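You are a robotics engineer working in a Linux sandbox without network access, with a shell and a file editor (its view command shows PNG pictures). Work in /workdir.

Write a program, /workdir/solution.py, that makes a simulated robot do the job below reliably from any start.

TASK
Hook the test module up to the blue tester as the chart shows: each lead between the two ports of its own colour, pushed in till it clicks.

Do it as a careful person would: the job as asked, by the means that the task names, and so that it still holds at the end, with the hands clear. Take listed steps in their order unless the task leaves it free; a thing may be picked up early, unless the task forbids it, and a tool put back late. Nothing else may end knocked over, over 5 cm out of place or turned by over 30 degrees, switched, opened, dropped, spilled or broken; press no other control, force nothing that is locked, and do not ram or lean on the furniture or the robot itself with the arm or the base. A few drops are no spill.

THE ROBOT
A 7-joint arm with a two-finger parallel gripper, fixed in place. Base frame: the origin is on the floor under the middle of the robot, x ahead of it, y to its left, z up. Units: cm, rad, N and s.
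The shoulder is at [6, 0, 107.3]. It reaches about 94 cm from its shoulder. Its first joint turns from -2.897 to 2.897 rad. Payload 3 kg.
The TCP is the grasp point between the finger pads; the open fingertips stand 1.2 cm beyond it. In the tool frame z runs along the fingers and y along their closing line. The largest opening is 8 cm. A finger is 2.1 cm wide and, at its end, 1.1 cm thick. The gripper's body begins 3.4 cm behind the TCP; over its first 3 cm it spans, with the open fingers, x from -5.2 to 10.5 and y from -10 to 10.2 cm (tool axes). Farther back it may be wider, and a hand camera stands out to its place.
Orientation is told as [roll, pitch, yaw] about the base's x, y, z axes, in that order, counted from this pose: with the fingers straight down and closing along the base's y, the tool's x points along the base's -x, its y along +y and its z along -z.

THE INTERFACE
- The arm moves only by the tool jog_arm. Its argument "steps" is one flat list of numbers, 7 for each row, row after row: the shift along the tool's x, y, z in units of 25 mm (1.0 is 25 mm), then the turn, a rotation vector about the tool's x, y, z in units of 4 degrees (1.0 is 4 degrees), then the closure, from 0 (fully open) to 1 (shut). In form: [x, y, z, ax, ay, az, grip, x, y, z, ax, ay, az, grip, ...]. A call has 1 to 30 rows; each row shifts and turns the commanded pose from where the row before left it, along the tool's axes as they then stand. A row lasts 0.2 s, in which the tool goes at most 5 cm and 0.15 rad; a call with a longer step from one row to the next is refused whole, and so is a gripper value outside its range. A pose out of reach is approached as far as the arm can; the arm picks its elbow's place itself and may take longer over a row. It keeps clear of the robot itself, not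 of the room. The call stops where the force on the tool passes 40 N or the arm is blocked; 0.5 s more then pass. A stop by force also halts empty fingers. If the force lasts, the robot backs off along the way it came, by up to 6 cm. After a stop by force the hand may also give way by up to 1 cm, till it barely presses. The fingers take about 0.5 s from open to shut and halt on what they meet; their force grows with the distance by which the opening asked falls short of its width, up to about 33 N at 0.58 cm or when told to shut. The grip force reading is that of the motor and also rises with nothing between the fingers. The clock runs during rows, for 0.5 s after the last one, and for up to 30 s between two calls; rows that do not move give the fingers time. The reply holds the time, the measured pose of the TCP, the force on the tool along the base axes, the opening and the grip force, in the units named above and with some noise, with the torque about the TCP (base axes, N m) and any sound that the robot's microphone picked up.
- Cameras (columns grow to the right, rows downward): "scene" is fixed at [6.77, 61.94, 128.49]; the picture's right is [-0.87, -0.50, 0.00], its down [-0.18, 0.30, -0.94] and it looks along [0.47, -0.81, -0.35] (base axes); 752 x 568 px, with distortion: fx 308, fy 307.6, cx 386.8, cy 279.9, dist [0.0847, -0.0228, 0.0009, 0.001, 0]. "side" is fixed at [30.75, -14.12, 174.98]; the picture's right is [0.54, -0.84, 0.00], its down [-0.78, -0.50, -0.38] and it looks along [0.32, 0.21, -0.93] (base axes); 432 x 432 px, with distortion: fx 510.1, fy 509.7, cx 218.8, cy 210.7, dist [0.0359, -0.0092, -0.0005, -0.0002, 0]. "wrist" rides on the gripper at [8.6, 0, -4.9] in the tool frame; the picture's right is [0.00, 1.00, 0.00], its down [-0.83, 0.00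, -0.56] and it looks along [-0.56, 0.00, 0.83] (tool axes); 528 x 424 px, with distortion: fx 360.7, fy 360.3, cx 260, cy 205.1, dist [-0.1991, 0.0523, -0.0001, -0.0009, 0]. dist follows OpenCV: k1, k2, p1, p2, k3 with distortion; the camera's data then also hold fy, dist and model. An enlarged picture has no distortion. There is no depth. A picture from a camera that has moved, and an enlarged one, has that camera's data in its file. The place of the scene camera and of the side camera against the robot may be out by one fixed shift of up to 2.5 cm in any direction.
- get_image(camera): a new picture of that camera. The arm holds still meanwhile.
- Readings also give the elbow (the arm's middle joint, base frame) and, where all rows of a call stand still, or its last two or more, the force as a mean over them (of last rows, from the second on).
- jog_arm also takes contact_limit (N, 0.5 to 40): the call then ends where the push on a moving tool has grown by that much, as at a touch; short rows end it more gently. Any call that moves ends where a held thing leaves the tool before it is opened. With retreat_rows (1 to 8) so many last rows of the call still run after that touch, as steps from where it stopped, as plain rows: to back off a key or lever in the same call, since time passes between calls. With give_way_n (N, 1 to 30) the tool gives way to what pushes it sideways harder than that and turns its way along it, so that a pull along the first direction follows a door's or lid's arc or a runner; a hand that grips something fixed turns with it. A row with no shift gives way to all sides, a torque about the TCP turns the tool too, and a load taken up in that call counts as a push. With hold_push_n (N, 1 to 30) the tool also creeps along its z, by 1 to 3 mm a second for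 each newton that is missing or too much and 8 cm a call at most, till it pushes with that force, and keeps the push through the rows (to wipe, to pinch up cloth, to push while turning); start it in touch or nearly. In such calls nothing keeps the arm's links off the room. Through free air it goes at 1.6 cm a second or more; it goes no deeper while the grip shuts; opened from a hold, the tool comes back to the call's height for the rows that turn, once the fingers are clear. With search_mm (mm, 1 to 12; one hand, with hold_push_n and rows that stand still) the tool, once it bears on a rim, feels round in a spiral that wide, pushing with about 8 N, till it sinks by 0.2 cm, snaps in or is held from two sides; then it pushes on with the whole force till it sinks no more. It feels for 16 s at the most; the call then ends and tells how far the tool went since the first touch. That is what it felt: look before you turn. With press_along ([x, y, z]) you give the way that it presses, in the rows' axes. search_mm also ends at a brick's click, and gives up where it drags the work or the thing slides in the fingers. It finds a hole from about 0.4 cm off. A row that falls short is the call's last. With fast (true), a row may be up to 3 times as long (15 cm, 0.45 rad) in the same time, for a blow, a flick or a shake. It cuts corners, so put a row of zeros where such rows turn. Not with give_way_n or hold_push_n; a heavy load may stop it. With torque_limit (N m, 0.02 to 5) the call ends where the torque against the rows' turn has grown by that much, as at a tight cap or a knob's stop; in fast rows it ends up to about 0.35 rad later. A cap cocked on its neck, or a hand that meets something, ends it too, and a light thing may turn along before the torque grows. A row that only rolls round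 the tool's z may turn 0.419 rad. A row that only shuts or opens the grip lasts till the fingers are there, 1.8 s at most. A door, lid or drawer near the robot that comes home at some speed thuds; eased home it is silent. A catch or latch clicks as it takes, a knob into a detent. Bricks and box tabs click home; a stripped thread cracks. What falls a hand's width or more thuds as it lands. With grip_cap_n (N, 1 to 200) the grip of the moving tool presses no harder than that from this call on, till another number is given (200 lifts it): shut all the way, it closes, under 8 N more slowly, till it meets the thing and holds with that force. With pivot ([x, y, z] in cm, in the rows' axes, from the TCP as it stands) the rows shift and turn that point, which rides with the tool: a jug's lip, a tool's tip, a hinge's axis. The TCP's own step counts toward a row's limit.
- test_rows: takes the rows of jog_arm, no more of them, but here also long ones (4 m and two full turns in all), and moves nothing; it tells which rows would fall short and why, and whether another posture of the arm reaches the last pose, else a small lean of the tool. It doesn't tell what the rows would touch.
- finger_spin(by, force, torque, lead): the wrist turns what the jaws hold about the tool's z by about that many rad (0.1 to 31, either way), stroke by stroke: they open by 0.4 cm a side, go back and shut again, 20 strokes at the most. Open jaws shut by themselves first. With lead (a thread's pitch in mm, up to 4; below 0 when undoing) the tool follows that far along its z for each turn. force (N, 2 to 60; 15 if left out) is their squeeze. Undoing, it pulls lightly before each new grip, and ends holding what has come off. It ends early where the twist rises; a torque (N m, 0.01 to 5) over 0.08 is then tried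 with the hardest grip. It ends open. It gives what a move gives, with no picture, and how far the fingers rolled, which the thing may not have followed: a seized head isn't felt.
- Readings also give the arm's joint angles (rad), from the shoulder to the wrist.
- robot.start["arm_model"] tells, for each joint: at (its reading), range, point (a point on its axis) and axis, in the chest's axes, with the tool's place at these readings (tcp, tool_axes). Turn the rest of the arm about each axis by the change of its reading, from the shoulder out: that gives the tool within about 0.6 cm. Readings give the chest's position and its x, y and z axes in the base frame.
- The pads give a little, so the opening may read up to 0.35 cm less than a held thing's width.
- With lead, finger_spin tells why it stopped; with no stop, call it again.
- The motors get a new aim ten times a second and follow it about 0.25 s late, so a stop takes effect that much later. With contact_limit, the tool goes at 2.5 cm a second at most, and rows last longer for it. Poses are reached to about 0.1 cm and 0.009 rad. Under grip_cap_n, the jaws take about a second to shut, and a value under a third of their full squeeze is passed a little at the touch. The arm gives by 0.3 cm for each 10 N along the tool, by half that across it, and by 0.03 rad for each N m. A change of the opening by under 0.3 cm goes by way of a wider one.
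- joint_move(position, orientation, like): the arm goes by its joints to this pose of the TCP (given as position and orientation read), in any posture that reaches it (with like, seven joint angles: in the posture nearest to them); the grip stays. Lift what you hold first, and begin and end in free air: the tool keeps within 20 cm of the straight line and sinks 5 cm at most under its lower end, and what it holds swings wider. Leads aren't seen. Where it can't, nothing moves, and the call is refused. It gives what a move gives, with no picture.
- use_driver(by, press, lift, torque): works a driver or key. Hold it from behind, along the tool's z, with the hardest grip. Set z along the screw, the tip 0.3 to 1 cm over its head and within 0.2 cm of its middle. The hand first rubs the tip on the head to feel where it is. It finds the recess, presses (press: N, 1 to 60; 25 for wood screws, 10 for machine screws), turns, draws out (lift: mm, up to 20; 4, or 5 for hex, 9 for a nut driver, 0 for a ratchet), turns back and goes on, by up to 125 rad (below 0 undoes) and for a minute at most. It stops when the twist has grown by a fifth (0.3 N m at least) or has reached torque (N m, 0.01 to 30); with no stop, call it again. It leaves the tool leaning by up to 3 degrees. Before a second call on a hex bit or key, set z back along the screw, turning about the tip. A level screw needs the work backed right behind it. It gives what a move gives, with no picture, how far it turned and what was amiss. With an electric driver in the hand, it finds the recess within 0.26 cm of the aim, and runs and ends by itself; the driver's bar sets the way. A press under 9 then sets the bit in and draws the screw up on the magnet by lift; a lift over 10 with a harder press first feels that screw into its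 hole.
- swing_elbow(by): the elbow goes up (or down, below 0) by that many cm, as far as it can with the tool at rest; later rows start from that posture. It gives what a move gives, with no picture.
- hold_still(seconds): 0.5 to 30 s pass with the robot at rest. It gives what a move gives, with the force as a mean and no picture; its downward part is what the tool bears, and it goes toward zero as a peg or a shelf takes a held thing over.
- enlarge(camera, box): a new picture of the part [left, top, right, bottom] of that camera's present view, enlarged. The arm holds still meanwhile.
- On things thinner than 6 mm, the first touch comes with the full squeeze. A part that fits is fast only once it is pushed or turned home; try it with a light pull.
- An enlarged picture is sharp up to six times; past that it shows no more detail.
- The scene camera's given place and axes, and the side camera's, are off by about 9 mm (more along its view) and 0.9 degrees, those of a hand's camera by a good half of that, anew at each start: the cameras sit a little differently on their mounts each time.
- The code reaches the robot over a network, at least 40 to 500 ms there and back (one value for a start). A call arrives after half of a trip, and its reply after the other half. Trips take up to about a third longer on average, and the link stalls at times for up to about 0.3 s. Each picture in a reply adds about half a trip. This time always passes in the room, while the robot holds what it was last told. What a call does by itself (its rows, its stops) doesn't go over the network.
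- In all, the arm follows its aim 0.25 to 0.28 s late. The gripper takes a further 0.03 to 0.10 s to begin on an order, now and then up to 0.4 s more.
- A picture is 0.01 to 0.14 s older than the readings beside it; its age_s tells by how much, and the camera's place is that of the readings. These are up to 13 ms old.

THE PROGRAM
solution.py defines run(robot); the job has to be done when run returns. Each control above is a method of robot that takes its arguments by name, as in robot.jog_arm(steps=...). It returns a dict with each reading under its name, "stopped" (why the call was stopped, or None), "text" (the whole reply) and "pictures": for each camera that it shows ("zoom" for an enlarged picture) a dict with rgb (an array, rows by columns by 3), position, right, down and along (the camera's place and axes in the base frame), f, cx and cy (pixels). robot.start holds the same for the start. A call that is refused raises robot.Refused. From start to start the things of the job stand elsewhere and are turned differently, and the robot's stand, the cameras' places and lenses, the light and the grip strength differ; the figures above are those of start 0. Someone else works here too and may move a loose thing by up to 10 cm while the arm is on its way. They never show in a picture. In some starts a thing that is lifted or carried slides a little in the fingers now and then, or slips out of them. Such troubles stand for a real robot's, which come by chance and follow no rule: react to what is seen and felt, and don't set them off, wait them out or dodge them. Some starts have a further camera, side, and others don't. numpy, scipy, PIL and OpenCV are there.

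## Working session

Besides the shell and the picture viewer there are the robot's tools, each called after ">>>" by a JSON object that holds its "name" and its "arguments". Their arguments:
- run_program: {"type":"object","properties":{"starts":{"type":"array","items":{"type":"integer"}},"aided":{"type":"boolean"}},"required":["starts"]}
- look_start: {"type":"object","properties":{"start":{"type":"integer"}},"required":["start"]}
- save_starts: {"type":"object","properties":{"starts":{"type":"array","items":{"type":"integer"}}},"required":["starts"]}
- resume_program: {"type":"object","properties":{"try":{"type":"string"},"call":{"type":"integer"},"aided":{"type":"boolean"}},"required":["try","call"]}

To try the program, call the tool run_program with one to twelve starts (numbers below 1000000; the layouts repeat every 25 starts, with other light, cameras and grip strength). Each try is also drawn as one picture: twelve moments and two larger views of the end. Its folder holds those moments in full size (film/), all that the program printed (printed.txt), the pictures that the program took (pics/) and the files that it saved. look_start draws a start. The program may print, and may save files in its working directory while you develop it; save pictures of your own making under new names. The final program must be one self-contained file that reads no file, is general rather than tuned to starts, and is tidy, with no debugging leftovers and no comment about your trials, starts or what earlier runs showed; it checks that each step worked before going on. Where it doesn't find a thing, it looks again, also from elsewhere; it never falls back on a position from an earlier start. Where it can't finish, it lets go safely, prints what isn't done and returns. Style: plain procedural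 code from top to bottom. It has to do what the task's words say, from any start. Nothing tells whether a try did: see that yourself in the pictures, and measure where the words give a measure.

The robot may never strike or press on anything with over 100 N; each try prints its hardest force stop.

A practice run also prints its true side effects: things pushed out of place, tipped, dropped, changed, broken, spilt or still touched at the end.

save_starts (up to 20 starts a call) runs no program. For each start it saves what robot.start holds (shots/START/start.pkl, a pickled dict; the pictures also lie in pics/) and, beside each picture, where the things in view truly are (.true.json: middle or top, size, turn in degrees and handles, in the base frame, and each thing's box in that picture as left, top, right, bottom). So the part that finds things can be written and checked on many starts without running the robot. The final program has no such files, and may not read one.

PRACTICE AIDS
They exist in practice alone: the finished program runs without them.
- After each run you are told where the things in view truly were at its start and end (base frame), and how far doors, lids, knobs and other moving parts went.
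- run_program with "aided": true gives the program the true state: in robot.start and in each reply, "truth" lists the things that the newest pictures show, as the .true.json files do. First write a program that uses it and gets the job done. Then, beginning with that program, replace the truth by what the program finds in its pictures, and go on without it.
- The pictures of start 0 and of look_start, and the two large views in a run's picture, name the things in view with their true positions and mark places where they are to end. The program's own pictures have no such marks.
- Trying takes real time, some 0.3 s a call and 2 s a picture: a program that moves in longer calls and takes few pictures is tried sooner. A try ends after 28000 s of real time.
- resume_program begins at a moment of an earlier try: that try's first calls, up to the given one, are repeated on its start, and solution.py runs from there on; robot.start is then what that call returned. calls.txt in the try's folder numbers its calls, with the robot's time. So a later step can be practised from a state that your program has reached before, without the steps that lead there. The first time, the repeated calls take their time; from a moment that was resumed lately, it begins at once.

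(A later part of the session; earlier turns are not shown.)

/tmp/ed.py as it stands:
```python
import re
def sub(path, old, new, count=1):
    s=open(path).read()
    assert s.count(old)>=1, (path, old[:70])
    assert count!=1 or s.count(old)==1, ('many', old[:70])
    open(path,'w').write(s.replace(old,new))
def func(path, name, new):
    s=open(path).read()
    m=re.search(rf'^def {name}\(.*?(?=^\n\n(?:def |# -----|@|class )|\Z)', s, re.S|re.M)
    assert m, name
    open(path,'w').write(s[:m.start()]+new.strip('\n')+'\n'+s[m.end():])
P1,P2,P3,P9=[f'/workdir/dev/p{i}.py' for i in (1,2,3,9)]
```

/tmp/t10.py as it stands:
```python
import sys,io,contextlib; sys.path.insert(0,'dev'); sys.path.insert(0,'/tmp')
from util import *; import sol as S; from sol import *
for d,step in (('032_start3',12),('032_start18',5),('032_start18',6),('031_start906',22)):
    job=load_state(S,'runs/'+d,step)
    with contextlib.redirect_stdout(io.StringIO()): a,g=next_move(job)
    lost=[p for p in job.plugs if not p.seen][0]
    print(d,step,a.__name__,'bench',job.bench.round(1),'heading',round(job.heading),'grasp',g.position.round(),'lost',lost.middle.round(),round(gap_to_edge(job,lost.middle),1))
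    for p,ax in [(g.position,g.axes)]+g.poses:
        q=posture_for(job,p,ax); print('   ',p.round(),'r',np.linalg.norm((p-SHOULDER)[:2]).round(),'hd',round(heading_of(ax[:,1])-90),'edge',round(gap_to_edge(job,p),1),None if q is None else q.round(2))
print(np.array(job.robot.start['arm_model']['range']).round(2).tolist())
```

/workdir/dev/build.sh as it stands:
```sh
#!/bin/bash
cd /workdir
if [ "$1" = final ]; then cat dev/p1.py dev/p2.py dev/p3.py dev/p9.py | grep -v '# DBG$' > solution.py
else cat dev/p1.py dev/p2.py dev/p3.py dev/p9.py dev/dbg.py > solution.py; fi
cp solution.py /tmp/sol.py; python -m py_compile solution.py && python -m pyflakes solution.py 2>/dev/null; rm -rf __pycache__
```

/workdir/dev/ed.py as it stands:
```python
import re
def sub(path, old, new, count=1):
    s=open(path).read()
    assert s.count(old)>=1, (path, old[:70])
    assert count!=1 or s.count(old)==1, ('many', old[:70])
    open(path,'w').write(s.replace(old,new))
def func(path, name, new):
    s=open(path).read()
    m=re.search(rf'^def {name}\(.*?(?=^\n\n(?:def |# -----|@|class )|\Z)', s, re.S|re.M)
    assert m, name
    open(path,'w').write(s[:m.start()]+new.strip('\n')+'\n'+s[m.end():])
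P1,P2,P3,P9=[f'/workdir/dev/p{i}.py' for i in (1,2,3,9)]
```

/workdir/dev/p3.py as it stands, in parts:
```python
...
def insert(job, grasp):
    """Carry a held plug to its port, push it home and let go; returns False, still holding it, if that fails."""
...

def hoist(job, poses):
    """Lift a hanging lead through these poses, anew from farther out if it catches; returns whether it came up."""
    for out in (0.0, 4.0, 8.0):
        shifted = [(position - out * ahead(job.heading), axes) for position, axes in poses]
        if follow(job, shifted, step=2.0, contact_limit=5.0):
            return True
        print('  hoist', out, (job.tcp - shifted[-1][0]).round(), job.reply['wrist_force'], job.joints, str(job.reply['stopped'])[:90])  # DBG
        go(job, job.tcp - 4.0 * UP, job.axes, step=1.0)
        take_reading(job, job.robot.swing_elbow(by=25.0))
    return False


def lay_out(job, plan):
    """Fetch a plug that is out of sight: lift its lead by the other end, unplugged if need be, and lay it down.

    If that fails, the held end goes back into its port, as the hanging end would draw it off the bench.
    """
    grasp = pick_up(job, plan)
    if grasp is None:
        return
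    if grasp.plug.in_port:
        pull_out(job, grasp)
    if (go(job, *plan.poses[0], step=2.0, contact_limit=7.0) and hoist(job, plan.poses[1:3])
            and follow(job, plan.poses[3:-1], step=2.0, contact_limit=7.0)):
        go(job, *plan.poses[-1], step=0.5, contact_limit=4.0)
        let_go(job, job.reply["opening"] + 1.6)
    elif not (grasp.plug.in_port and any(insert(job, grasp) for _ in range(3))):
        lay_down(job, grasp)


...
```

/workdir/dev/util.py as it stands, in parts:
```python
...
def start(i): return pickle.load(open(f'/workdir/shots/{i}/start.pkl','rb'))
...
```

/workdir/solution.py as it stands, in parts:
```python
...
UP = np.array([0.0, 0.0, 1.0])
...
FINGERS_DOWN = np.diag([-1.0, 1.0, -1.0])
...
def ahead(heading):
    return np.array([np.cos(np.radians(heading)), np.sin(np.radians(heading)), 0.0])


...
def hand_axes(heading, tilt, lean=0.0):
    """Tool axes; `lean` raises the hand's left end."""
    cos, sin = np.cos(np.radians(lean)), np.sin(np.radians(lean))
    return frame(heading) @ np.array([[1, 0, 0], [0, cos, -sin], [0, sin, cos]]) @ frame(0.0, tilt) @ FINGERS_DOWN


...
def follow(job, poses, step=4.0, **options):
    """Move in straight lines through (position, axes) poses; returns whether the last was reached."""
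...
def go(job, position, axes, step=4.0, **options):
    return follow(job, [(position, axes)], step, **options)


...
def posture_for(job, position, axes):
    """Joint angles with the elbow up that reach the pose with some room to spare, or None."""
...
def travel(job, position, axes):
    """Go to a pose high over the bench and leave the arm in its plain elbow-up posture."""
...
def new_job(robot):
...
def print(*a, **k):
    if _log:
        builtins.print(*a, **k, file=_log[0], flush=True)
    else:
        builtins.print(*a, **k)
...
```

```bash
cd /workdir; sed -n 570,835p dev/p3.py; python /tmp/t10.py
```

```text
def let_go(job, opening):
    set_opening(job, opening)
    go(job, job.aim[0] + 2.5 * UP, job.aim[1], step=1.5)
    rise_clear(job)


def is_holding(job, grasp):
    body, lead = 2 * BODY_RADIUS[grasp.plug.colour], 2 * LEAD_RADIUS[grasp.plug.colour]
    least, most = dict(body=(body - 0.32, body + (0.04 if grasp.grip.square else 0.16)),
                       boot=(0.06, 0.95), lead=(0.06, lead + 0.05))[grasp.grip.part]
    return least < job.reply["opening"] < most


def hover(job, position, axes, opening):
    """Bring the hand high over a pose.

    The arm first goes far enough out for the upper arm to lean forward, as it would else twist
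    into a joint's stop on the way down; there the hand is turned less far if the wrist demands it.
    """
    for out, turn in itertools.product(np.arange(0.0, 33.0, 4.0), (0.0, 15.0, -15.0, 30.0, -30.0)):
        pose = (position + 21.0 * UP + out * ahead(bearing_of(position)), frame(turn) @ axes)
        joints = posture_for(job, *pose)
        same_side = abs(wrist_angle(*pose) - wrist_angle(position, axes)) < 90.0
        if joints is not None and joints[1] > 0.12 and same_side:
            arrived = travel(job, *pose)
            job.grip = 1.0 - opening / 8.0
            return arrived and go(job, position + HOVER_HEIGHT * UP, axes)
    return False


def close_in(job, grasp):
    """Look at a plug twice on the way down to it; returns the grasp planned anew, or None if it is gone."""
    rough = plug = grasp.plug
    grips = [grip for grip in grasp.grips if abs(wrap(grip.turn - grasp.grip.turn)) < 20.0]
    views = []
    for height, least_quality in ((9.0, 0.35), (4.0, 0.45)):
        job.grip = 1.0 - grasp.opening / 8.0
        if not go(job, grasp.position + height * UP, grasp.axes, step=1.0, contact_limit=10.0):
            print('  touch on the way down', (job.tcp - grasp.position).round(2), job.reply['wrist_force'])  # DBG
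            return None
        views.append(photograph(job))
        if len(views) == 1:
            plug = fit_plug(job, views, make_plug(plug.colour, plug.middle, plug.heading), (2.0, 2.0, 0.05, 20.0, 1.0))
        else:
            plug = fit_lying_plug(job, views, plug)
        print(f'  look q{plug.quality:.2f} d{((plug.middle-rough.middle)@frame(plug.heading)).round(2)} h{plug.heading-rough.heading:.1f} r{plug.rise:.1f}')  # DBG
        plug.port, plug.covered, plug.lead, plug.ready = rough.port, rough.covered, rough.lead, rough.ready
        grasp = plan_grasp(job, plug, grips, margin=-0.12) if plug.quality > least_quality else None
        if grasp is None:
            return None
    return grasp


def take_hold(job, grasp):
    """Come down on a plug or its lead and shut the fingers; returns the grasp as made, or None."""
    if not hover(job, grasp.position, grasp.axes, grasp.opening):
        return None
    if grasp.grip.part != "lead":
        grasp = close_in(job, grasp)
    if grasp is None:
        return None
    if abs(job.reply["opening"] - grasp.opening) > 0.2:
        set_opening(job, grasp.opening)
    above = grasp.position + 2.4 * UP
    if not go(job, above, grasp.axes, step=1.0, contact_limit=8.0):
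        print('  early touch', (job.tcp - grasp.position).round(2), job.reply['wrist_force'])  # DBG
        return None
    trim(job, above, grasp.axes)
    if descend(job, 2.4):
        trim(job, grasp.position, grasp.axes, 0.14)
    elif job.tcp[2] > grasp.position[2] + (0.4 if grasp.grip.part == "body" else 0.25):
        print('  touch', (job.tcp - grasp.position).round(2), job.reply['wrist_force'], grasp.grip.turn, grasp.grip.tilt, grasp.opening)  # DBG
        return None
    set_opening(job, 0.0)
    print(f'  grip {job.reply["opening"]} {((job.tcp-grasp.position)@frame(grasp.plug.heading)).round(2)} F{job.reply["wrist_force"]} c{grasp.cost:.1f} {grasp.grip.part}{grasp.grip.behind:.0f} turn {grasp.grip.turn} tilt {grasp.grip.tilt} op {grasp.opening} cov {grasp.plug.covered}')  # DBG
    if not is_holding(job, grasp):
        set_opening(job, grasp.opening)
        return None
    return grasp


def take_hold_in_port(job, grasp):
    """Come down on a plug that is in its port and shut the fingers; returns the grasp, or None."""
    above = grasp.position + 3.0 * np.cross(ahead(grasp.heading), grasp.axes[:, 1])
    rise_clear(job)
    if not hover(job, above - 4.0 * UP, grasp.axes, grasp.opening):
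        return None
    if follow(job, [(above, grasp.axes), (grasp.position, grasp.axes)], step=0.5, contact_limit=5.0):
        trim(job, grasp.position, grasp.axes)
        set_opening(job, 0.0)
        print(f'  port grip {job.reply["opening"]} F{job.reply["wrist_force"]}')  # DBG
        if is_holding(job, grasp):
            return grasp
    leave_port(job, grasp.plug.port)
    return None


def pick_up(job, plan):
    """Take hold as planned and note how the plug sits in the hand; a pose that fails is remembered."""
    grasp = take_hold_in_port(job, plan) if plan.plug.in_port else take_hold(job, plan)
    if grasp is None:
        job.failed.append((plan.position, plan.axes))
        return None
    plug = grasp.plug
    grasp.held = job.axes.T @ (plug.middle - job.tcp) * [1.0, 0.0, 1.0]
    grasp.tilt = np.degrees(np.arcsin(-job.axes[2, 0])) - plug.rise
    grasp.plug_axes = job.axes.T @ frame(grasp.heading, plug.rise)
    return grasp


def carry(job, grasp, stations):
    """Lift a held plug and take it through poses, higher if the boxes demand it; returns whether it got there."""
    points = hand_points(2.0)
    if grasp.grip.part == "body":
        corners = np.array(list(itertools.product(*zip(*plug_block(grasp.plug)[2:]))))
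        points = np.vstack([points, grasp.held + corners @ grasp.plug_axes.T])
    backward = -job.aim[1] @ grasp.plug_axes[:, 0]
    if grasp.plug.covered:
        grasp.plug.covered = False
        drawn_back = job.aim[0] + 5.0 * backward + 0.4 * UP
        if way_is_clear(job, [job.aim, (drawn_back, job.aim[1])], points, 0.2):
            go(job, drawn_back, job.aim[1], step=1.0, contact_limit=4.0)
    height = min([job.bench + 9.0] + [position[2] for position, _ in stations[-1:]])
    for higher, slack in itertools.product((0.0, 2.0, 5.0, 8.0, 11.0), (1.5, 0.0)):
        lifted = (np.r_[(job.aim[0] + slack * backward)[:2], height], job.aim[1])
        poses = [(position + higher * UP, axes) for position, axes in [lifted] + stations]
        if way_is_clear(job, poses, points) and way_is_clear(job, [job.aim, poses[0]], points, 0.1):
            break
    arrived = follow(job, poses, step=2.0, contact_limit=4.0)
    if not arrived and not job.reply["stopped"] and job.tcp[2] > poses[0][0][2] - 1.0:
        print('  carry again', job.tcp.round(), str(job.reply["stopped"])[:60])  # DBG
        take_reading(job, job.robot.swing_elbow(by=25.0))
        arrived = follow(job, poses[-1:], step=2.0, contact_limit=4.0)
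    print(f'  carry h{higher} {arrived} {str(job.reply["stopped"])[:60]} {job.reply["opening"]} F{job.reply["wrist_force"]} q{job.joints.round(1)}')  # DBG
    return arrived and is_holding(job, grasp)


def shows_passenger(job, view, grasp):
    """Whether another lead has come up with the held plug: it then runs towards the fingers and
    looks far too thick to be lying on the bench. The rows next to the fingertips count double."""
    plug = grasp.plug
    rows, columns = np.indices(view.bench.shape)
    column, row = project(view, job.mount, view.tcp + view.tool @ [1.05, 0.0, 1.2])
    by_tips = rows > row - 60
    window = (row - 145 < rows) & (rows < row - 3) & (np.abs(columns - column) < np.where(by_tips, 75, 130))
    for_bright, for_black = window * clear_of_boxes(job, view), window * open_bench(job, view)
    corners = 1.1 * np.array(list(itertools.product(*zip(*plug_block(plug)[2:]))))
    pixels = project(view, job.mount, view.tcp + (grasp.held + corners @ grasp.plug_axes.T) @ view.tool.T)
    cv2.fillConvexPoly(for_black, cv2.convexHull(pixels.astype(np.int32)), 0)
    for colour in {other.colour for other in job.plugs} - {plug.colour}:
        shown = (for_black if colour == "black" else for_bright) * (view.maps[colour] > 0.5)
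        radius = cv2.distanceTransform(shown, cv2.DIST_L2, 5)
        place, lines = sight_lines(view, job.mount, np.c_[radius.argmax(1), rows[:, 0]])
        depth = (place[2] - job.bench) / np.maximum(-lines[:, 2], 0.1)
        thick = (radius.max(1) > 4.0) & (radius.max(1) * depth / view.lens[0, 0] > 1.9 * LEAD_RADIUS[colour])
        for other in other_plugs(job, plug):
            thick &= np.linalg.norm(np.cross(other.middle - place, lines), axis=1) > 2.4 * np.linalg.norm(lines, axis=1)
        if thick.sum(): print(f'  passenger? {colour} {thick @ (1 + by_tips[:, 0])} t{job.reply["time"]}')  # DBG
        if thick @ (1 + by_tips[:, 0]) > 44:
            return True
    return False


def straighten(job, grasp):
    """Where plugging keeps failing, draw the lead just taut from its port, as a kink in it tips the held plug.

    Returns whether that was done.
    """
    anchors = ports_in_use(job, grasp.plug.colour)
    if not anchors or grasp.grip.part != "body" or job.tries[plug_in, grasp.plug.port] < 2:
        return False
    for swing in (0, 15, -15, 30, -30, 45, -45):
        heading = heading_of(grasp.position - anchors[0]) + swing
        axes = frame(heading - grasp.heading) @ grasp.axes
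        slack, taut = ((anchors[0] + 3.0 * UP + (LEAD_LENGTH + more) * ahead(heading), axes) for more in (-7.0, 6.0))
        if (wrist_can_turn(grasp, *taut) and way_is_clear(job, [slack, taut], hand_points(2.0), 3.0)
                and in_reach(job, [slack, taut])):
            if not (is_holding(job, grasp) and carry(job, grasp, [slack])):
                return False
            go(job, *taut, step=0.15, contact_limit=2.5)
            print('  taut', swing, np.linalg.norm(job.tcp - anchors[0]).round(1), job.reply['wrist_force'], job.reply['opening'], str(job.reply['stopped'])[:70])  # DBG
            return go(job, *slack, step=2.0)
    return False


def lay_down(job, grasp, rest=None):
    """Lay a held plug on the bench, at a planned place or else where it was picked up."""
    origin = SimpleNamespace(over=grasp.position + 7.0 * UP, position=grasp.position + 0.15 * UP, axes=grasp.axes)
    low = origin.position[2]
    for place in filter(None, (rest, origin)):
        if is_holding(job, grasp) and carry(job, grasp, [(place.over, place.axes)]):
            follow(job, [(place.over, place.axes), (place.position, place.axes)], step=0.5, contact_limit=4.0)
            break
    else:
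        if job.reply["opening"] > 0.06:
            go(job, np.r_[job.aim[0][:2], low], job.aim[1], step=0.5, contact_limit=4.0)
    let_go(job, job.reply["opening"] + 1.6)


def shift(job, grasp):
    """Move a plug to a place where it can be gripped well."""
    grasp = pick_up(job, grasp)
    if grasp:
        rest = plan_rest(job, grasp)
        note(job, 'rest', rest)  # DBG
        straighten(job, grasp)
        lay_down(job, grasp, rest)


def rake(job, stroke):
    """Draw a lead away from a box with the shut fingers."""
    start, axes = stroke.poses[0]
    job.failed.append((start, axes))
    if not hover(job, start, axes, 0.0):
        return
    trim(job, start + HOVER_HEIGHT * UP, axes)
    descend(job, HOVER_HEIGHT)
    print('  rake down', ((job.tcp - start)@frame(job.heading)).round(2), bool(job.reply['stopped']), round(np.degrees(np.arcsin(-axes[2,0]))), (stroke.poses[-1][0]-start).round(0))  # DBG
    if job.tcp[2] < start[2] + 0.7:
        follow(job, stroke.poses[1:], step=0.5, contact_limit=6.0)
        print('  rake end', ((job.tcp - stroke.poses[-1][0])@frame(job.heading)).round(2), bool(job.reply['stopped']), job.reply['wrist_force'])  # DBG
    go(job, job.aim[0] - 0.4 * stroke.way * (np.linalg.norm(job.tcp - start) > 2.0) + 1.5 * UP, job.aim[1])


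def push_home(job, port, home, pin):
    """Push the held plug in, little by little, until it clicks; returns whether it did.

    While the pin may still stand on the rim the push is kept light, as a hard one would slide the box.
    A plug that jams with the hand above or below the port sits tipped in the fingers and is levered level.
    """
    way = ahead(job.boxes[port[0]].heading)

    def short():
        return (home - job.tcp) @ way

    def press(limit):
        while not job.snaps and -1.2 < short() < pin:
            push = -np.dot(job.reply["wrist_force"], way)
            if push > (limit if short() < 0.75 * pin else 5.0) or not go(job, job.aim[0] + 0.15 * way, job.aim[1]):
                break
            print(f' {short():.2f}:{-np.dot(job.reply["wrist_force"], way):.0f}', end='')  # DBG

    job.snaps = 0
    go(job, job.aim[0] + (short() - 0.5) * way, job.aim[1], step=0.3, contact_limit=8.0)
    print(f'  push {bool(job.reply["stopped"])} {short():.2f}:{-np.dot(job.reply["wrist_force"], way):.0f}', end='')  # DBG
    press(20.0)
    if not job.snaps and short() > -0.6:
        print(f' M{(np.array(job.reply["moment"])@frame(heading_of(way))).round(2)}', end='')  # DBG
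        send_rows(job, [[0, 0, 0, 0, 0, 0, job.grip]] * 4, hold_push_n=12.0, search_mm=4.0,
                  press_along=(job.axes.T @ way).tolist())
        job.aim = (job.tcp, job.axes)
        print(f'  search {((job.tcp-home)@frame(heading_of(way))).round(2)} op {job.reply["opening"]}', end='')  # DBG
        press(18.0)
        too_low = home[2] - job.tcp[2]
        if not job.snaps and abs(too_low) > 0.15 and short() < 0.6 * pin:
            go(job, job.aim[0] + too_low * UP, job.aim[1], step=0.1)
            print(f'  LEVEL {((job.tcp-home)@frame(heading_of(way))).round(2)} F{(np.array(job.reply["wrist_force"])@frame(heading_of(way))).round()}', end='')  # DBG
        press(26.0)
    print(' snaps', job.snaps)  # DBG
    job.vain_pushes[port] += not job.snaps
    if short() < -0.35:
        job.nudged.add(port[0])
    return job.snaps > 0


def leave_port(job, port):
032_start3 12 lay_out bench 74.0 heading -49 grasp [ 71. -15.  80.] lost [55.  1. 75.] 2.2
    [ 71. -15.  80.] r 67.0 hd -52 edge 24.7 [-0.14  0.69 -0.1   1.9  -0.53  0.32  1.18]
    [ 71. -15. 105.] r 67.0 hd -52 edge 24.7 [-0.15  0.25 -0.04  1.88 -0.32  0.77  0.92]
    [ 53.  10. 118.] r 48.0 hd 41 edge 0.0 [ 0.2  -0.27  0.    2.07 -0.    1.34 -0.51]
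    [ 53.  10. 137.] r 48.0 hd 41 edge 0.0 [ 0.2  -0.13  0.    1.44 -0.    1.83 -0.51]
    [ 40. -29. 136.] r 45.0 hd 41 edge 13.3 [-0.7  -0.23  0.    1.57 -0.    1.8  -1.41]
    [77.  2. 82.] r 71.0 hd 41 edge 16.9 [-0.04  0.74  0.07  1.74  0.44  0.43 -1.09]
    [77.  2. 76.] r 71.0 hd 41 edge 16.9 [-0.05  0.87  0.09  1.68  0.47  0.36 -1.14]
032_start18 5 lay_out bench 74.0 heading 96 grasp [-24.  63.  80.] lost [-23.  43.  75.] 2.1
    [-24.  63.  80.] r 70.0 hd -259 edge 22.3 [ 2.05  0.75 -0.05  1.83 -0.24  0.22  0.49]
    [-24.  63. 105.] r 70.0 hd -259 edge 22.3 [ 2.04  0.32 -0.02  1.81 -0.14  0.68  0.36]
    [-26.  35. 118.] r 47.0 hd -174 edge 0.0 [ 2.32 -0.27  0.    2.08 -0.    1.34 -0.93]
    [-26.  35. 137.] r 47.0 hd -174 edge 0.0 [ 2.32 -0.14  0.    1.45 -0.    1.83 -0.93]
    [ 18.  57. 136.] r 59.0 hd -174 edge 16.5 [ 1.36  0.3   0.    0.9  -0.    1.94 -1.89]
    [-29.  52.  82.] r 63.0 hd -174 edge 11.1 [ 2.06  0.58  0.08  1.98  0.59  0.5  -1.63]
    [-29.  52.  76.] r 63.0 hd -174 edge 11.1 [ 2.05  0.72  0.11  1.93  0.64  0.42 -1.71]
032_start18 6 lay_out bench 74.0 heading 96 grasp [-24.  63.  80.] lost [-22.  43.  75.] 2.0
    [-24.  63.  80.] r 70.0 hd -259 edge 22.4 [ 2.05  0.75 -0.05  1.83 -0.24  0.22  0.49]
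    [-24.  63. 105.] r 70.0 hd -259 edge 22.4 [ 2.04  0.32 -0.02  1.81 -0.14  0.68  0.36]
    [-25.  35. 118.] r 46.0 hd -174 edge 0.0 [ 2.3  -0.31  0.    2.11 -0.    1.34 -0.95]
    [-25.  35. 137.] r 46.0 hd -174 edge 0.0 [ 2.3  -0.18  0.    1.49 -0.    1.83 -0.95]
    [ 18.  57. 136.] r 59.0 hd -174 edge 16.6 [ 1.36  0.3   0.    0.9  -0.    1.94 -1.89]
    [-29.  52.  82.] r 63.0 hd -174 edge 11.1 [ 2.06  0.58  0.08  1.98  0.59  0.5  -1.63]
    [-29.  52.  76.] r 63.0 hd -174 edge 11.1 [ 2.05  0.72  0.11  1.93  0.64  0.42 -1.71]
031_start906 22 lay_out bench 74.0 heading 48 grasp [24. 72. 75.] lost [45. 28. 75.] 1.2
    [24. 72. 75.] r 74.0 hd 69 edge 16.9 [ 1.34  0.96 -0.01  1.55 -0.08  0.34  0.2 ]
    [ 24.  72. 100.] r 74.0 hd 69 edge 16.9 [ 1.34  0.52 -0.01  1.59 -0.05  0.73  0.16]
    [ 37.  25. 118.] r 40.0 hd -222 edge 0.0 [ 0.68 -0.51  0.    2.29 -0.    1.36 -1.74]
    [ 37.  25. 137.] r 40.0 hd -222 edge 0.0 [ 0.68 -0.37  0.    1.68 -0.    1.83 -1.74]
    [ 46.  44. 136.] r 60.0 hd -222 edge 12.8 [ 0.83  0.35  0.    0.82 -0.    1.97 -1.59]
    [10. 76. 82.] r 76.0 hd -222 edge 9.9 [ 1.45  0.9   0.04  1.41  0.33  0.69 -1.18]
    [10. 76. 76.] r 76.0 hd -222 edge 9.9 [ 1.45  1.03  0.05  1.35  0.35  0.62 -1.21]
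[[-2.86, 2.86], [-1.73, 1.73], [-2.86, 2.86], [0.1, 3.04], [-2.86, 2.86], [-0.58, 3.12], [-3.65, 2.08]]
```

```bash
cd /workdir; cat > /tmp/e1.py <<'EOF'
import sys; sys.path.insert(0,'/tmp')
from ed import *
func(P3,'hoist','''def hoist(job, poses):
    """Lift a hanging lead through these poses, anew from farther out if it catches; returns whether it came up.

    Where the arm twists into a stop on the straight way, it goes by its joints.
    """
    for out in (0.0, 4.0, 8.0):
        shifted = [(position - out * ahead(job.heading), axes) for position, axes in poses[:-1]] + poses[-1:]
        if all(go(job, *pose, step=2.0, contact_limit=5.0) or not job.reply["stopped"] and travel(job, *pose)
               for pose in shifted):
            return True
        print('  hoist', out, (job.tcp - shifted[-1][0]).round(), job.reply['wrist_force'], job.joints, str(job.reply['stopped'])[:90])  # DBG
        go(job, job.tcp - 4.0 * UP, job.axes, step=1.0)
    return False
''')
sub(P3,'''hoist(job, plan.poses[1:3])
            and follow(job, plan.poses[3:-1], step=2.0, contact_limit=7.0)):''','''hoist(job, plan.poses[1:4])
            and go(job, *plan.poses[4], step=2.0, contact_limit=7.0)):''')
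sub(P3,"go(job, *plan.poses[-1], step=0.5, contact_limit=4.0)","go(job, *plan.poses[5], step=0.5, contact_limit=4.0)")
EOF
python /tmp/e1.py; grep -n "^def hoist" -A36 dev/p3.py; dev/build.sh; cat dev/stage3.py >> solution.py; python -m py_compile solution.py; rm -rf __pycache__
```

```text
902:def hoist(job, poses):
903-    """Lift a hanging lead through these poses, anew from farther out if it catches; returns whether it came up.
904-
905-    Where the arm twists into a stop on the straight way, it goes by its joints.
906-    """
907-    for out in (0.0, 4.0, 8.0):
908-        shifted = [(position - out * ahead(job.heading), axes) for position, axes in poses[:-1]] + poses[-1:]
909-        if all(go(job, *pose, step=2.0, contact_limit=5.0) or not job.reply["stopped"] and travel(job, *pose)
910-               for pose in shifted):
911-            return True
912-        print('  hoist', out, (job.tcp - shifted[-1][0]).round(), job.reply['wrist_force'], job.joints, str(job.reply['stopped'])[:90])  # DBG
913-        go(job, job.tcp - 4.0 * UP, job.axes, step=1.0)
914-    return False
915-
916-
917-def lay_out(job, plan):
918-    """Fetch a plug that is out of sight: lift its lead by the other end, unplugged if need be, and lay it down.
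919-
920-    If that fails, the held end goes back into its port, as the hanging end would draw it off the bench.
921-    """
922-    grasp = pick_up(job, plan)
923-    if grasp is None:
924-        return
925-    if grasp.plug.in_port:
926-        pull_out(job, grasp)
927-    if (go(job, *plan.poses[0], step=2.0, contact_limit=7.0) and hoist(job, plan.poses[1:4])
928-            and go(job, *plan.poses[4], step=2.0, contact_limit=7.0)):
929-        go(job, *plan.poses[5], step=0.5, contact_limit=4.0)
930-        let_go(job, job.reply["opening"] + 1.6)
931-    elif not (grasp.plug.in_port and any(insert(job, grasp) for _ in range(3))):
932-        lay_down(job, grasp)
933-
934-
935-# ---------------------------------------------------------------- the job
936-
937-def assign_boxes(job):
938-    """Send the end of a lead that lies more to the left to the box on the left."""
```

>>> {"name": "run_program", "arguments": {"starts": [18]}}

```text
start 18: the program ran to its end; ended at 744 s after 363 calls; force stops 0; side effects: none; picture: runs/034_start18/film.png
truly, at the start (base frame, cm): red lead middle [4.0, 45.9, 74.4]; red plug middle [-25.8, 46.2, 75.0], turned -96.0 degrees; red plug middle [33.8, 45.7, 75.0], turned -94.0 degrees; black lead middle [-3.0, 50.5, 74.4]; black plug middle [-32.8, 50.2, 75.0], turned -102.0 degrees; black plug middle [26.7, 49.2, 75.0], turned -111.0 degrees; yellow lead middle [5.2, 54.3, 74.4]; yellow plug middle [-24.0, 54.0, 74.8], turned 85.0 degrees; yellow plug middle [34.4, 55.7, 74.8], turned 89.0 degrees; blue lead middle [15.7, 54.0, 74.3]; blue plug middle [-13.3, 58.0, 74.8], turned 91.0 degrees; blue plug middle [44.7, 49.6, 74.8], turned 80.0 degrees; test module middle [-15.1, 73.8, 78.4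], turned 11.0 degrees
truly, at the end (base frame, cm): red lead middle [5.9, 47.6, 74.4]; red plug middle [-23.7, 46.2, 75.0], turned -105.0 degrees; red plug middle [35.2, 46.2, 75.0], turned -115.0 degrees; black lead middle [-13.1, 43.2, 66.7]; black plug middle [-17.1, 65.4, 78.8], turned -159.0 degrees; black plug middle [-11.7, 36.0, 41.0], turned -72.0 degrees; yellow lead middle [5.3, 55.3, 74.4]; yellow plug middle [-24.0, 54.0, 74.8], turned 90.0 degrees; yellow plug middle [34.6, 55.7, 74.8], turned 86.0 degrees; blue lead middle [16.1, 55.6, 74.3]; blue plug middle [-13.3, 58.0, 74.8], turned 86.0 degrees; blue plug middle [44.6, 49.6, 74.8], turned 69.0 degrees; test module middle [-15.1, 73.8, 78.4], turned 11.0 degrees; blue tester middle [19.9, 73.7, 80.5], turned 2.0 degrees
NOT done too many attempts ['blue in the module', 'yellow in the module', 'red in the module', 'red in the tester', 'black in the tester', 'blue in the tester', 'yellow in the tester']
```

```bash
cd /workdir; tail -60 runs/034_start18/log.txt | cut -c1-260
```

```text
  push False 0.59:5 0.50:6 0.47:8 0.35:12 0.30:16 0.02:12 snaps 1
  again [None, array([ 0.05, -0.02,  0.  ]), None]
  again [array([ 0.05, -0.03,  0.  ]), array([ 0.06, -0.01,  0.  ]), array([ 0.05, -0.  ,  0.  ])]
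   la m-black -10.0+1.7
3 lay_out module black t 350.1 6 / 7
  port grip 1.92 F[0.6, -0.1, -1.2]
  pulled out 1.92 F[-0.3, 0.2, -0.1]
  SHORT 0 10 [ 0.3 -0.1 10.9] 0.01 [ 1.126  1.508  2.498  1.869 -1.107  2.412 -0.021] time: 398.4 | position: [-17.31, 34.58, 126.18] | orientation: [0.004, 0.003, -3.025] | wrist_force: [-0.4, 0.4, -0.4] | moment: [0.0, 0.05, -0.02] | opening: 1.92 | grasp_fo
  SHORT 0 3 [ 0.2 -0.   8.4] 0.01 [ 1.564  1.653  2.815  1.737 -1.323  2.812  0.166] time: 400.1 | position: [-17.27, 34.53, 128.72] | orientation: [0.004, 0.005, -3.026] | wrist_force: [0.3, -0.2, -1.0] | moment: [0.02, 0.06, 0.04] | opening: 1.92 | grasp_for
  hoist 0.0 [-30. -22.  -7.] [0.3, -0.2, -1.0] [ 1.564  1.653  2.815  1.737 -1.323  2.812  0.166] None
  SHORT 0 10 [-0.2 -0.5 14.4] 0.01 [ 1.031  1.576  2.475  2.065 -1.04   2.337  0.061] time: 407.6 | position: [-16.43, 31.09, 122.64] | orientation: [-0.003, -0.002, -3.033] | wrist_force: [1.4, -0.1, -0.6] | moment: [0.02, 0.04, -0.01] | opening: 1.92 | grasp
  SHORT 0 4 [-0.2 -0.5 14.4] 0.01 [ 1.031  1.576  2.475  2.065 -1.04   2.337  0.061] time: 408.6 | position: [-16.43, 31.09, 122.63] | orientation: [-0.003, -0.002, -3.033] | wrist_force: [-0.5, -0.4, -1.8] | moment: [0.0, 0.06, -0.03] | opening: 1.92 | grasp_
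  hoist 4.0 [-29. -26. -13.] [-0.5, -0.4, -1.8] [ 1.031  1.576  2.475  2.065 -1.04   2.337  0.061] None
  SHORT 0 3 [ 0.2 -4.4 -0.2] 0.01 [ 0.873  1.559  2.372  2.189 -1.026  2.185 -0.005] time: 411.2 | position: [-16.38, 31.01, 118.64] | orientation: [-0.003, -0.002, -3.033] | wrist_force: [0.6, -0.7, -0.3] | moment: [0.0, 0.04, -0.01] | opening: 1.92 | grasp_f
  SHORT 0 2 [ 0.2 -4.4 -0.2] 0.01 [ 0.873  1.559  2.372  2.189 -1.026  2.185 -0.005] time: 412.2 | position: [-16.38, 31.01, 118.64] | orientation: [-0.003, -0.002, -3.033] | wrist_force: [0.2, -0.6, -1.0] | moment: [-0.01, 0.06, 0.05] | opening: 1.92 | grasp_
  hoist 8.0 [-29. -26. -17.] [0.2, -0.6, -1.0] [ 0.873  1.559  2.372  2.189 -1.026  2.185 -0.005] None
  SHORT 0 5 [-0.   0.  -3.7] 0.0 [ 0.869  1.562  2.367  2.196 -1.03   2.182 -0.005] time: 413.1 | position: [-16.37, 31.01, 118.35] | orientation: [-0.003, -0.002, -3.033] | wrist_force: [0.5, -0.1, -1.9] | moment: [0.03, 0.03, 0.0] | opening: 1.92 | grasp_for
  SHORT 0 35 [  0.9  22.6 -35.1] 1.28 [ 0.867  1.566  2.363  2.201 -1.031  2.18  -0.007] time: 414.0 | position: [-16.38, 31.01, 118.15] | orientation: [-0.003, -0.002, -3.033] | wrist_force: [0.6, 0.0, -1.2] | moment: [-0.01, 0.02, -0.04] | opening: 1.92 | gr
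  carry again [-16.  31. 118.] None
  carry h0.0 True None 1.92 F[0.4, -0.3, -1.3] q[ 0.8  1.4  1.3  1.9 -1.8  1.1  1. ]
  push False 0.54:5 0.45:8 0.42:10 0.33:12 0.25:16 -0.04:12 snaps 1
  again [None, array([0.05, 0.02, 0.  ]), None]
  again [array([0.06, 0.  , 0.  ]), array([ 0.06, -0.01,  0.  ]), array([ 0.06, -0.01,  0.  ])]
   la m-black -7.0+1.7
4 lay_out module black t 492.3 6 / 7
  port grip 1.94 F[0.7, 0.2, -0.3]
  pulled out 1.94 F[0.0, -1.0, 0.2]
  SHORT 0 10 [-0.   0.2 11.3] 0.0 [ 1.     1.44   2.44   1.909 -1.04   2.307 -0.077] time: 540.0 | position: [-16.66, 34.36, 125.82] | orientation: [0.0, 0.002, -3.026] | wrist_force: [-0.5, 0.1, -1.6] | moment: [-0.03, 0.01, 0.03] | opening: 1.94 | grasp_forc
  SHORT 0 3 [-0.   0.1  8.4] 0.0 [ 1.52   1.646  2.798  1.754 -1.29   2.786  0.161] time: 541.9 | position: [-16.63, 34.41, 128.69] | orientation: [0.0, 0.002, -3.028] | wrist_force: [-0.2, -0.9, -1.3] | moment: [0.02, 0.05, 0.02] | opening: 1.94 | grasp_force
  hoist 0.0 [-29. -22.  -7.] [-0.2, -0.9, -1.3] [ 1.52   1.646  2.798  1.754 -1.29   2.786  0.161] None
  SHORT 0 10 [ 0.1 -0.6 14.3] 0.0 [ 1.042  1.578  2.48   2.054 -1.04   2.349  0.059] time: 548.8 | position: [-16.35, 31.17, 122.79] | orientation: [0.0, 0.002, -3.026] | wrist_force: [0.0, -0.7, -1.6] | moment: [0.01, 0.06, -0.02] | opening: 1.94 | grasp_forc
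  SHORT 0 4 [ 0.1 -0.6 14.4] 0.0 [ 1.04   1.58   2.478  2.056 -1.04   2.349  0.059] time: 549.8 | position: [-16.32, 31.18, 122.69] | orientation: [0.0, 0.002, -3.026] | wrist_force: [0.5, -0.6, -1.0] | moment: [-0.03, 0.04, 0.0] | opening: 1.94 | grasp_force:
  hoist 4.0 [-29. -26. -13.] [0.5, -0.6, -1.0] [ 1.04   1.58   2.478  2.056 -1.04   2.349  0.059] None
  SHORT 0 3 [ 0.5 -4.4 -0.2] 0.0 [ 0.88   1.562  2.374  2.183 -1.026  2.196 -0.009] time: 552.4 | position: [-16.27, 31.05, 118.68] | orientation: [0.0, 0.002, -3.026] | wrist_force: [-1.2, 0.3, -0.2] | moment: [0.0, 0.05, 0.0] | opening: 1.94 | grasp_force: 2
  SHORT 0 2 [ 0.5 -4.4 -0.2] 0.0 [ 0.88   1.562  2.374  2.183 -1.026  2.196 -0.009] time: 553.4 | position: [-16.27, 31.05, 118.68] | orientation: [0.0, 0.002, -3.026] | wrist_force: [0.3, 0.1, -0.2] | moment: [0.01, 0.03, -0.02] | opening: 1.94 | grasp_force:
  hoist 8.0 [-29. -26. -17.] [0.3, 0.1, -0.2] [ 0.88   1.562  2.374  2.183 -1.026  2.196 -0.009] None
  carry h0.0 True None 1.94 F[0.2, -1.0, -1.3] q[ 0.8  1.4  1.3  1.9 -1.8  1.1  1. ]
  push False 0.55:5 0.49:8 0.41:10 0.27:15 0.14:14 -0.05:12 snaps 1
  again [None, array([0.06, 0.  , 0.  ]), None]
  again [array([0.05, 0.  , 0.  ]), array([ 0.06, -0.01,  0.  ]), array([0.05, 0.02, 0.  ])]
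   la m-black -3.0+1.7   sh m-red -1.5+5.5   sh m-yellow -1.5+1.1
5 lay_out module black t 641.0 6 / 7
  port grip 1.94 F[1.2, 0.3, 0.9]
  pulled out 1.94 F[0.0, -0.3, 0.7]
  SHORT 0 10 [-0.1  0.1 11.3] 0.0 [ 1.063  1.463  2.449  1.887 -1.079  2.34  -0.052] time: 687.5 | position: [-17.71, 34.62, 125.75] | orientation: [0.0, 0.003, -3.028] | wrist_force: [-0.1, 0.6, -0.8] | moment: [0.01, 0.04, 0.01] | opening: 1.94 | grasp_force
  SHORT 0 3 [-0.   0.2  9.4] 0.0 [ 1.478  1.651  2.74   1.78  -1.293  2.726  0.129] time: 689.2 | position: [-17.76, 34.54, 127.68] | orientation: [-0.002, 0.0, -3.027] | wrist_force: [-0.5, -1.8, -1.0] | moment: [-0.03, 0.06, 0.01] | opening: 1.94 | grasp_for
  hoist 0.0 [-30. -22.  -8.] [-0.5, -1.8, -1.0] [ 1.478  1.651  2.74   1.78  -1.293  2.726  0.129] None
  SHORT 0 10 [-0.1 -0.2 16.6] 0.0 [ 1.04   1.623  2.447  2.11  -1.073  2.325  0.072] time: 695.7 | position: [-17.25, 31.01, 120.45] | orientation: [-0.002, 0.0, -3.028] | wrist_force: [0.0, -0.4, -0.7] | moment: [0.0, 0.05, -0.01] | opening: 1.94 | grasp_forc
  SHORT 0 5 [-0.1 -0.2 16.6] 0.0 [ 1.04   1.623  2.447  2.112 -1.073  2.325  0.072] time: 696.7 | position: [-17.25, 31.02, 120.43] | orientation: [-0.002, 0.0, -3.028] | wrist_force: [-0.2, -0.2, -0.6] | moment: [0.01, 0.02, 0.0] | opening: 1.94 | grasp_force
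  hoist 4.0 [-30. -26. -16.] [-0.2, -0.2, -0.6] [ 1.04   1.623  2.447  2.112 -1.073  2.325  0.072] None
  SHORT 0 5 [ 0.  0. -4.] 0.0 [ 1.04   1.623  2.447  2.112 -1.073  2.325  0.072] time: 697.6 | position: [-17.25, 31.02, 120.43] | orientation: [-0.002, 0.0, -3.028] | wrist_force: [0.0, 0.4, -0.6] | moment: [-0.01, 0.07, 0.03] | opening: 1.94 | grasp_force: 3
  SHORT 0 3 [ 0.4 -4.2 -2. ] 0.0 [ 1.04   1.623  2.447  2.112 -1.073  2.325  0.072] time: 698.4 | position: [-17.25, 31.02, 120.43] | orientation: [-0.002, 0.0, -3.028] | wrist_force: [0.7, -0.5, -0.5] | moment: [0.03, 0.07, 0.05] | opening: 1.94 | grasp_force
  SHORT 0 2 [ 0.4 -4.2 -2. ] 0.0 [ 1.04   1.623  2.447  2.112 -1.073  2.325  0.072] time: 699.5 | position: [-17.25, 31.02, 120.43] | orientation: [-0.002, 0.0, -3.028] | wrist_force: [0.7, 0.6, -1.0] | moment: [-0.01, 0.05, -0.02] | opening: 1.94 | grasp_forc
  hoist 8.0 [-30. -26. -16.] [0.7, 0.6, -1.0] [ 1.04   1.623  2.447  2.112 -1.073  2.325  0.072] None
  SHORT 0 5 [ 0.  0. -4.] 0.0 [ 1.04   1.623  2.447  2.112 -1.073  2.325  0.072] time: 700.3 | position: [-17.25, 31.02, 120.43] | orientation: [-0.002, 0.0, -3.028] | wrist_force: [0.1, -0.6, -1.5] | moment: [0.0, 0.07, 0.01] | opening: 1.94 | grasp_force: 30
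  SHORT 0 36 [  1.6  20.7 -37.4] 1.18 [ 1.04   1.623  2.447  2.112 -1.073  2.325  0.072] time: 701.2 | position: [-17.25, 31.02, 120.43] | orientation: [-0.002, 0.0, -3.028] | wrist_force: [0.2, -0.7, -1.4] | moment: [0.02, 0.01, -0.01] | opening: 1.94 | grasp
  carry again [-17.  31. 120.] None
  carry h0.0 True None 1.94 F[-0.1, -1.4, -0.5] q[ 0.8  1.4  1.4  1.9 -1.8  1.1  1. ]
  push False 0.62:4 0.53:7 0.44:11 0.39:14 0.32:16 0.11:12 -0.07:13 snaps 1
Not done (too many attempts). Not plugged in: blue in the module, yellow in the module, red in the module, red in the tester, black in the tester, blue in the tester, yellow in the tester.
```

View /workdir/runs/034_start18/film.png

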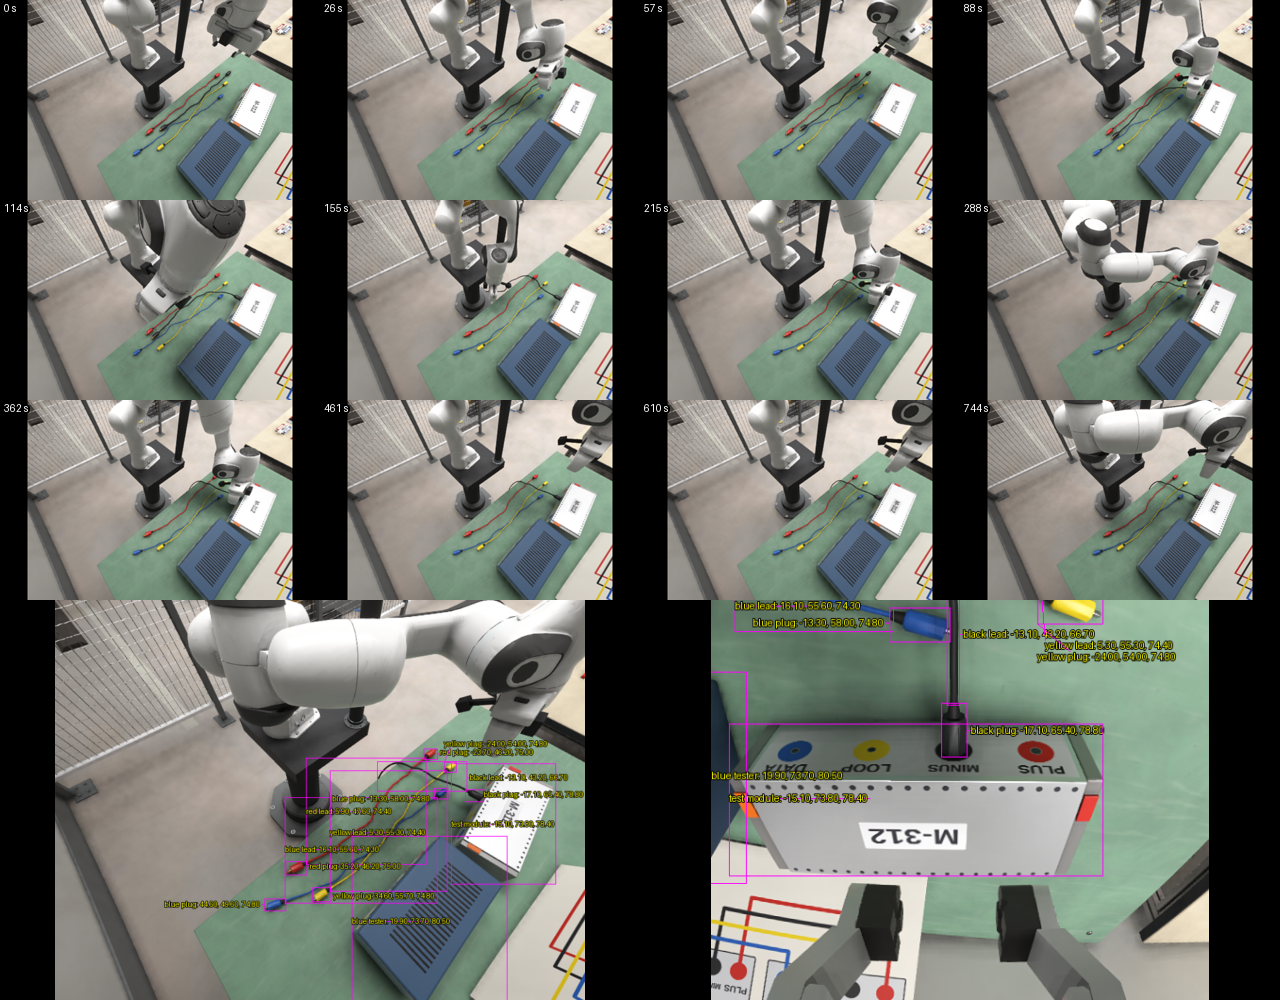

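```bash
cd /workdir; dev/build.sh; cat >> solution.py <<'EOF'


def run(robot):
    job = new_job(robot)
    for name, p in robot.start["pictures"].items():
        print(name, np.round(p["position"]))
    for pos, hd in (((-17, 34.5, 118), -174), ((-17, 34.5, 137), -174), ((-5, 36, 137), -174), ((5, 36, 137), -174), ((-17, 41, 137), -174), ((-17, 48, 137), -174), ((-26, 35, 137), -174), ((-17, 34.5, 137), 96)):
        pos = np.array(pos, float); ax = hand_axes(hd, 0.0)
        travel(job, np.array([6., 62., 110.]), hand_axes(130, 0))
        q = posture_for(job, pos, ax)
        o = Rotation.from_matrix(ax @ FINGERS_DOWN).as_euler("xyz")
        try:
            r = robot.joint_move(position=pos.tolist(), orientation=o.tolist(), like=q.tolist())
            print(pos, hd, 'ok', r["joint angles"], r["elbow"])
        except robot.Refused as e:
            print(pos, hd, q.round(2), 'REFUSED', e)
EOF
```

```text
(no output)
```

>>> {"name": "run_program", "arguments": {"starts": [18]}}

```text
start 18: the program ran to its end; ended at 12 s after 16 calls; force stops 0; side effects: none; picture: runs/035_start18/film.png
truly, at the start (base frame, cm): red lead middle [4.0, 45.9, 74.4]; red plug middle [-25.8, 46.2, 75.0], turned -96.0 degrees; red plug middle [33.8, 45.7, 75.0], turned -94.0 degrees; black lead middle [-3.0, 50.5, 74.4]; black plug middle [-32.8, 50.2, 75.0], turned -102.0 degrees; black plug middle [26.7, 49.2, 75.0], turned -111.0 degrees; yellow lead middle [5.2, 54.3, 74.4]; yellow plug middle [-24.0, 54.0, 74.8], turned 85.0 degrees; yellow plug middle [34.4, 55.7, 74.8], turned 89.0 degrees; blue lead middle [15.7, 54.0, 74.3]; blue plug middle [-13.3, 58.0, 74.8], turned 91.0 degrees; blue plug middle [44.7, 49.6, 74.8], turned 80.0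 degrees; test module middle [-15.1, 73.8, 78.4], turned 11.0 degrees
truly, at the end (base frame, cm): red lead middle [4.0, 45.9, 74.4]; red plug middle [-25.8, 46.2, 75.0], turned -96.0 degrees; red plug middle [33.8, 45.7, 75.0], turned -94.0 degrees; black lead middle [-3.0, 50.5, 74.4]; black plug middle [-32.8, 50.2, 75.0], turned -102.0 degrees; black plug middle [26.7, 49.2, 75.0], turned -111.0 degrees; yellow lead middle [5.2, 54.3, 74.4]; yellow plug middle [-24.0, 54.0, 74.8], turned 85.0 degrees; yellow plug middle [34.4, 55.7, 74.8], turned 89.0 degrees; blue lead middle [15.7, 54.0, 74.3]; blue plug middle [-13.3, 58.0, 74.8], turned 91.0 degrees; blue plug middle [44.7, 49.6, 74.8], turned 80.0 degrees; blue tester middle [19.9, 73.7, 80.5], turned 2.0 degrees; test module middle [-15.1, 73.8, 78.4], turned 11.0 degrees
scene [ 39.  64. 143.]
wrist [-17.  48. 112.]
side [-64.  11. 123.]
[-17.   34.5 118. ] -174 [ 2.16 -0.46  0.    2.26 -0.    1.34 -1.09] REFUSED it found no way there; nothing moved
[-17.   34.5 137. ] -174 [ 2.16 -0.33  0.    1.64 -0.    1.83 -1.09] REFUSED it found no way there; nothing moved
[ -5.  36. 137.] -174 [ 1.87 -0.44  0.    1.74  0.    1.84 -1.38] REFUSED it found no way there; nothing moved
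[  5.  36. 137.] -174 [ 1.6  -0.48  0.    1.77  0.    1.85 -1.65] REFUSED it found no way there; nothing moved
[-17.  41. 137.] -174 [ 2.08 -0.16  0.    1.47 -0.    1.83 -1.16] REFUSED it found no way there; nothing moved
[-17.  48. 137.] -174 [ 2.02  0.06  0.    1.21 -0.    1.87 -1.23] REFUSED it found no way there; nothing moved
[-26.  35. 137.] -174 [ 2.31 -0.14  0.    1.45 -0.    1.83 -0.93] REFUSED it found no way there; nothing moved
[-17.   34.5 137. ] 96 [ 2.16 -0.33  0.    1.64 -0.    1.83  0.48] REFUSED it found no way there; nothing moved
```

```bash
cd /workdir; dev/build.sh; cat >> solution.py <<'EOF'


def run(robot):
    job = new_job(robot)
    print(travel(job, np.array([-17., 62., 105.]), hand_axes(100, 10)), job.joints)
    for pos, hd in (((-17, 34.5, 118), -174), ((-17, 34.5, 137), -174), ((-17, 34.5, 118), 96), ((-17, 41, 118), -174), ((-17, 41, 137), -174), ((-17, 48, 137), -174),((-17, 48, 128), -174), ((-17, 56, 137), -174), ((5, 50, 137), -174), ((-17, 34.5, 137), 96), ((-17, 34.5, 137), 6)):
        pos = np.array(pos, float); ax = hand_axes(hd, 0.0)
        row = [*(job.axes.T @ (pos - job.tcp) / 2.5), *(np.degrees(Rotation.from_matrix(job.axes.T @ ax).as_rotvec()) / 4), 0.0]
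        print(pos, hd, robot.test_rows(steps=[float(v) for v in row])["text"][:330])
    for cam in ('scene', 'side'):
        cv2.imwrite(cam + '_x.png', robot.get_image(camera=cam)["pictures"][cam]["rgb"][..., ::-1])
EOF
```

```text
(no output)
```

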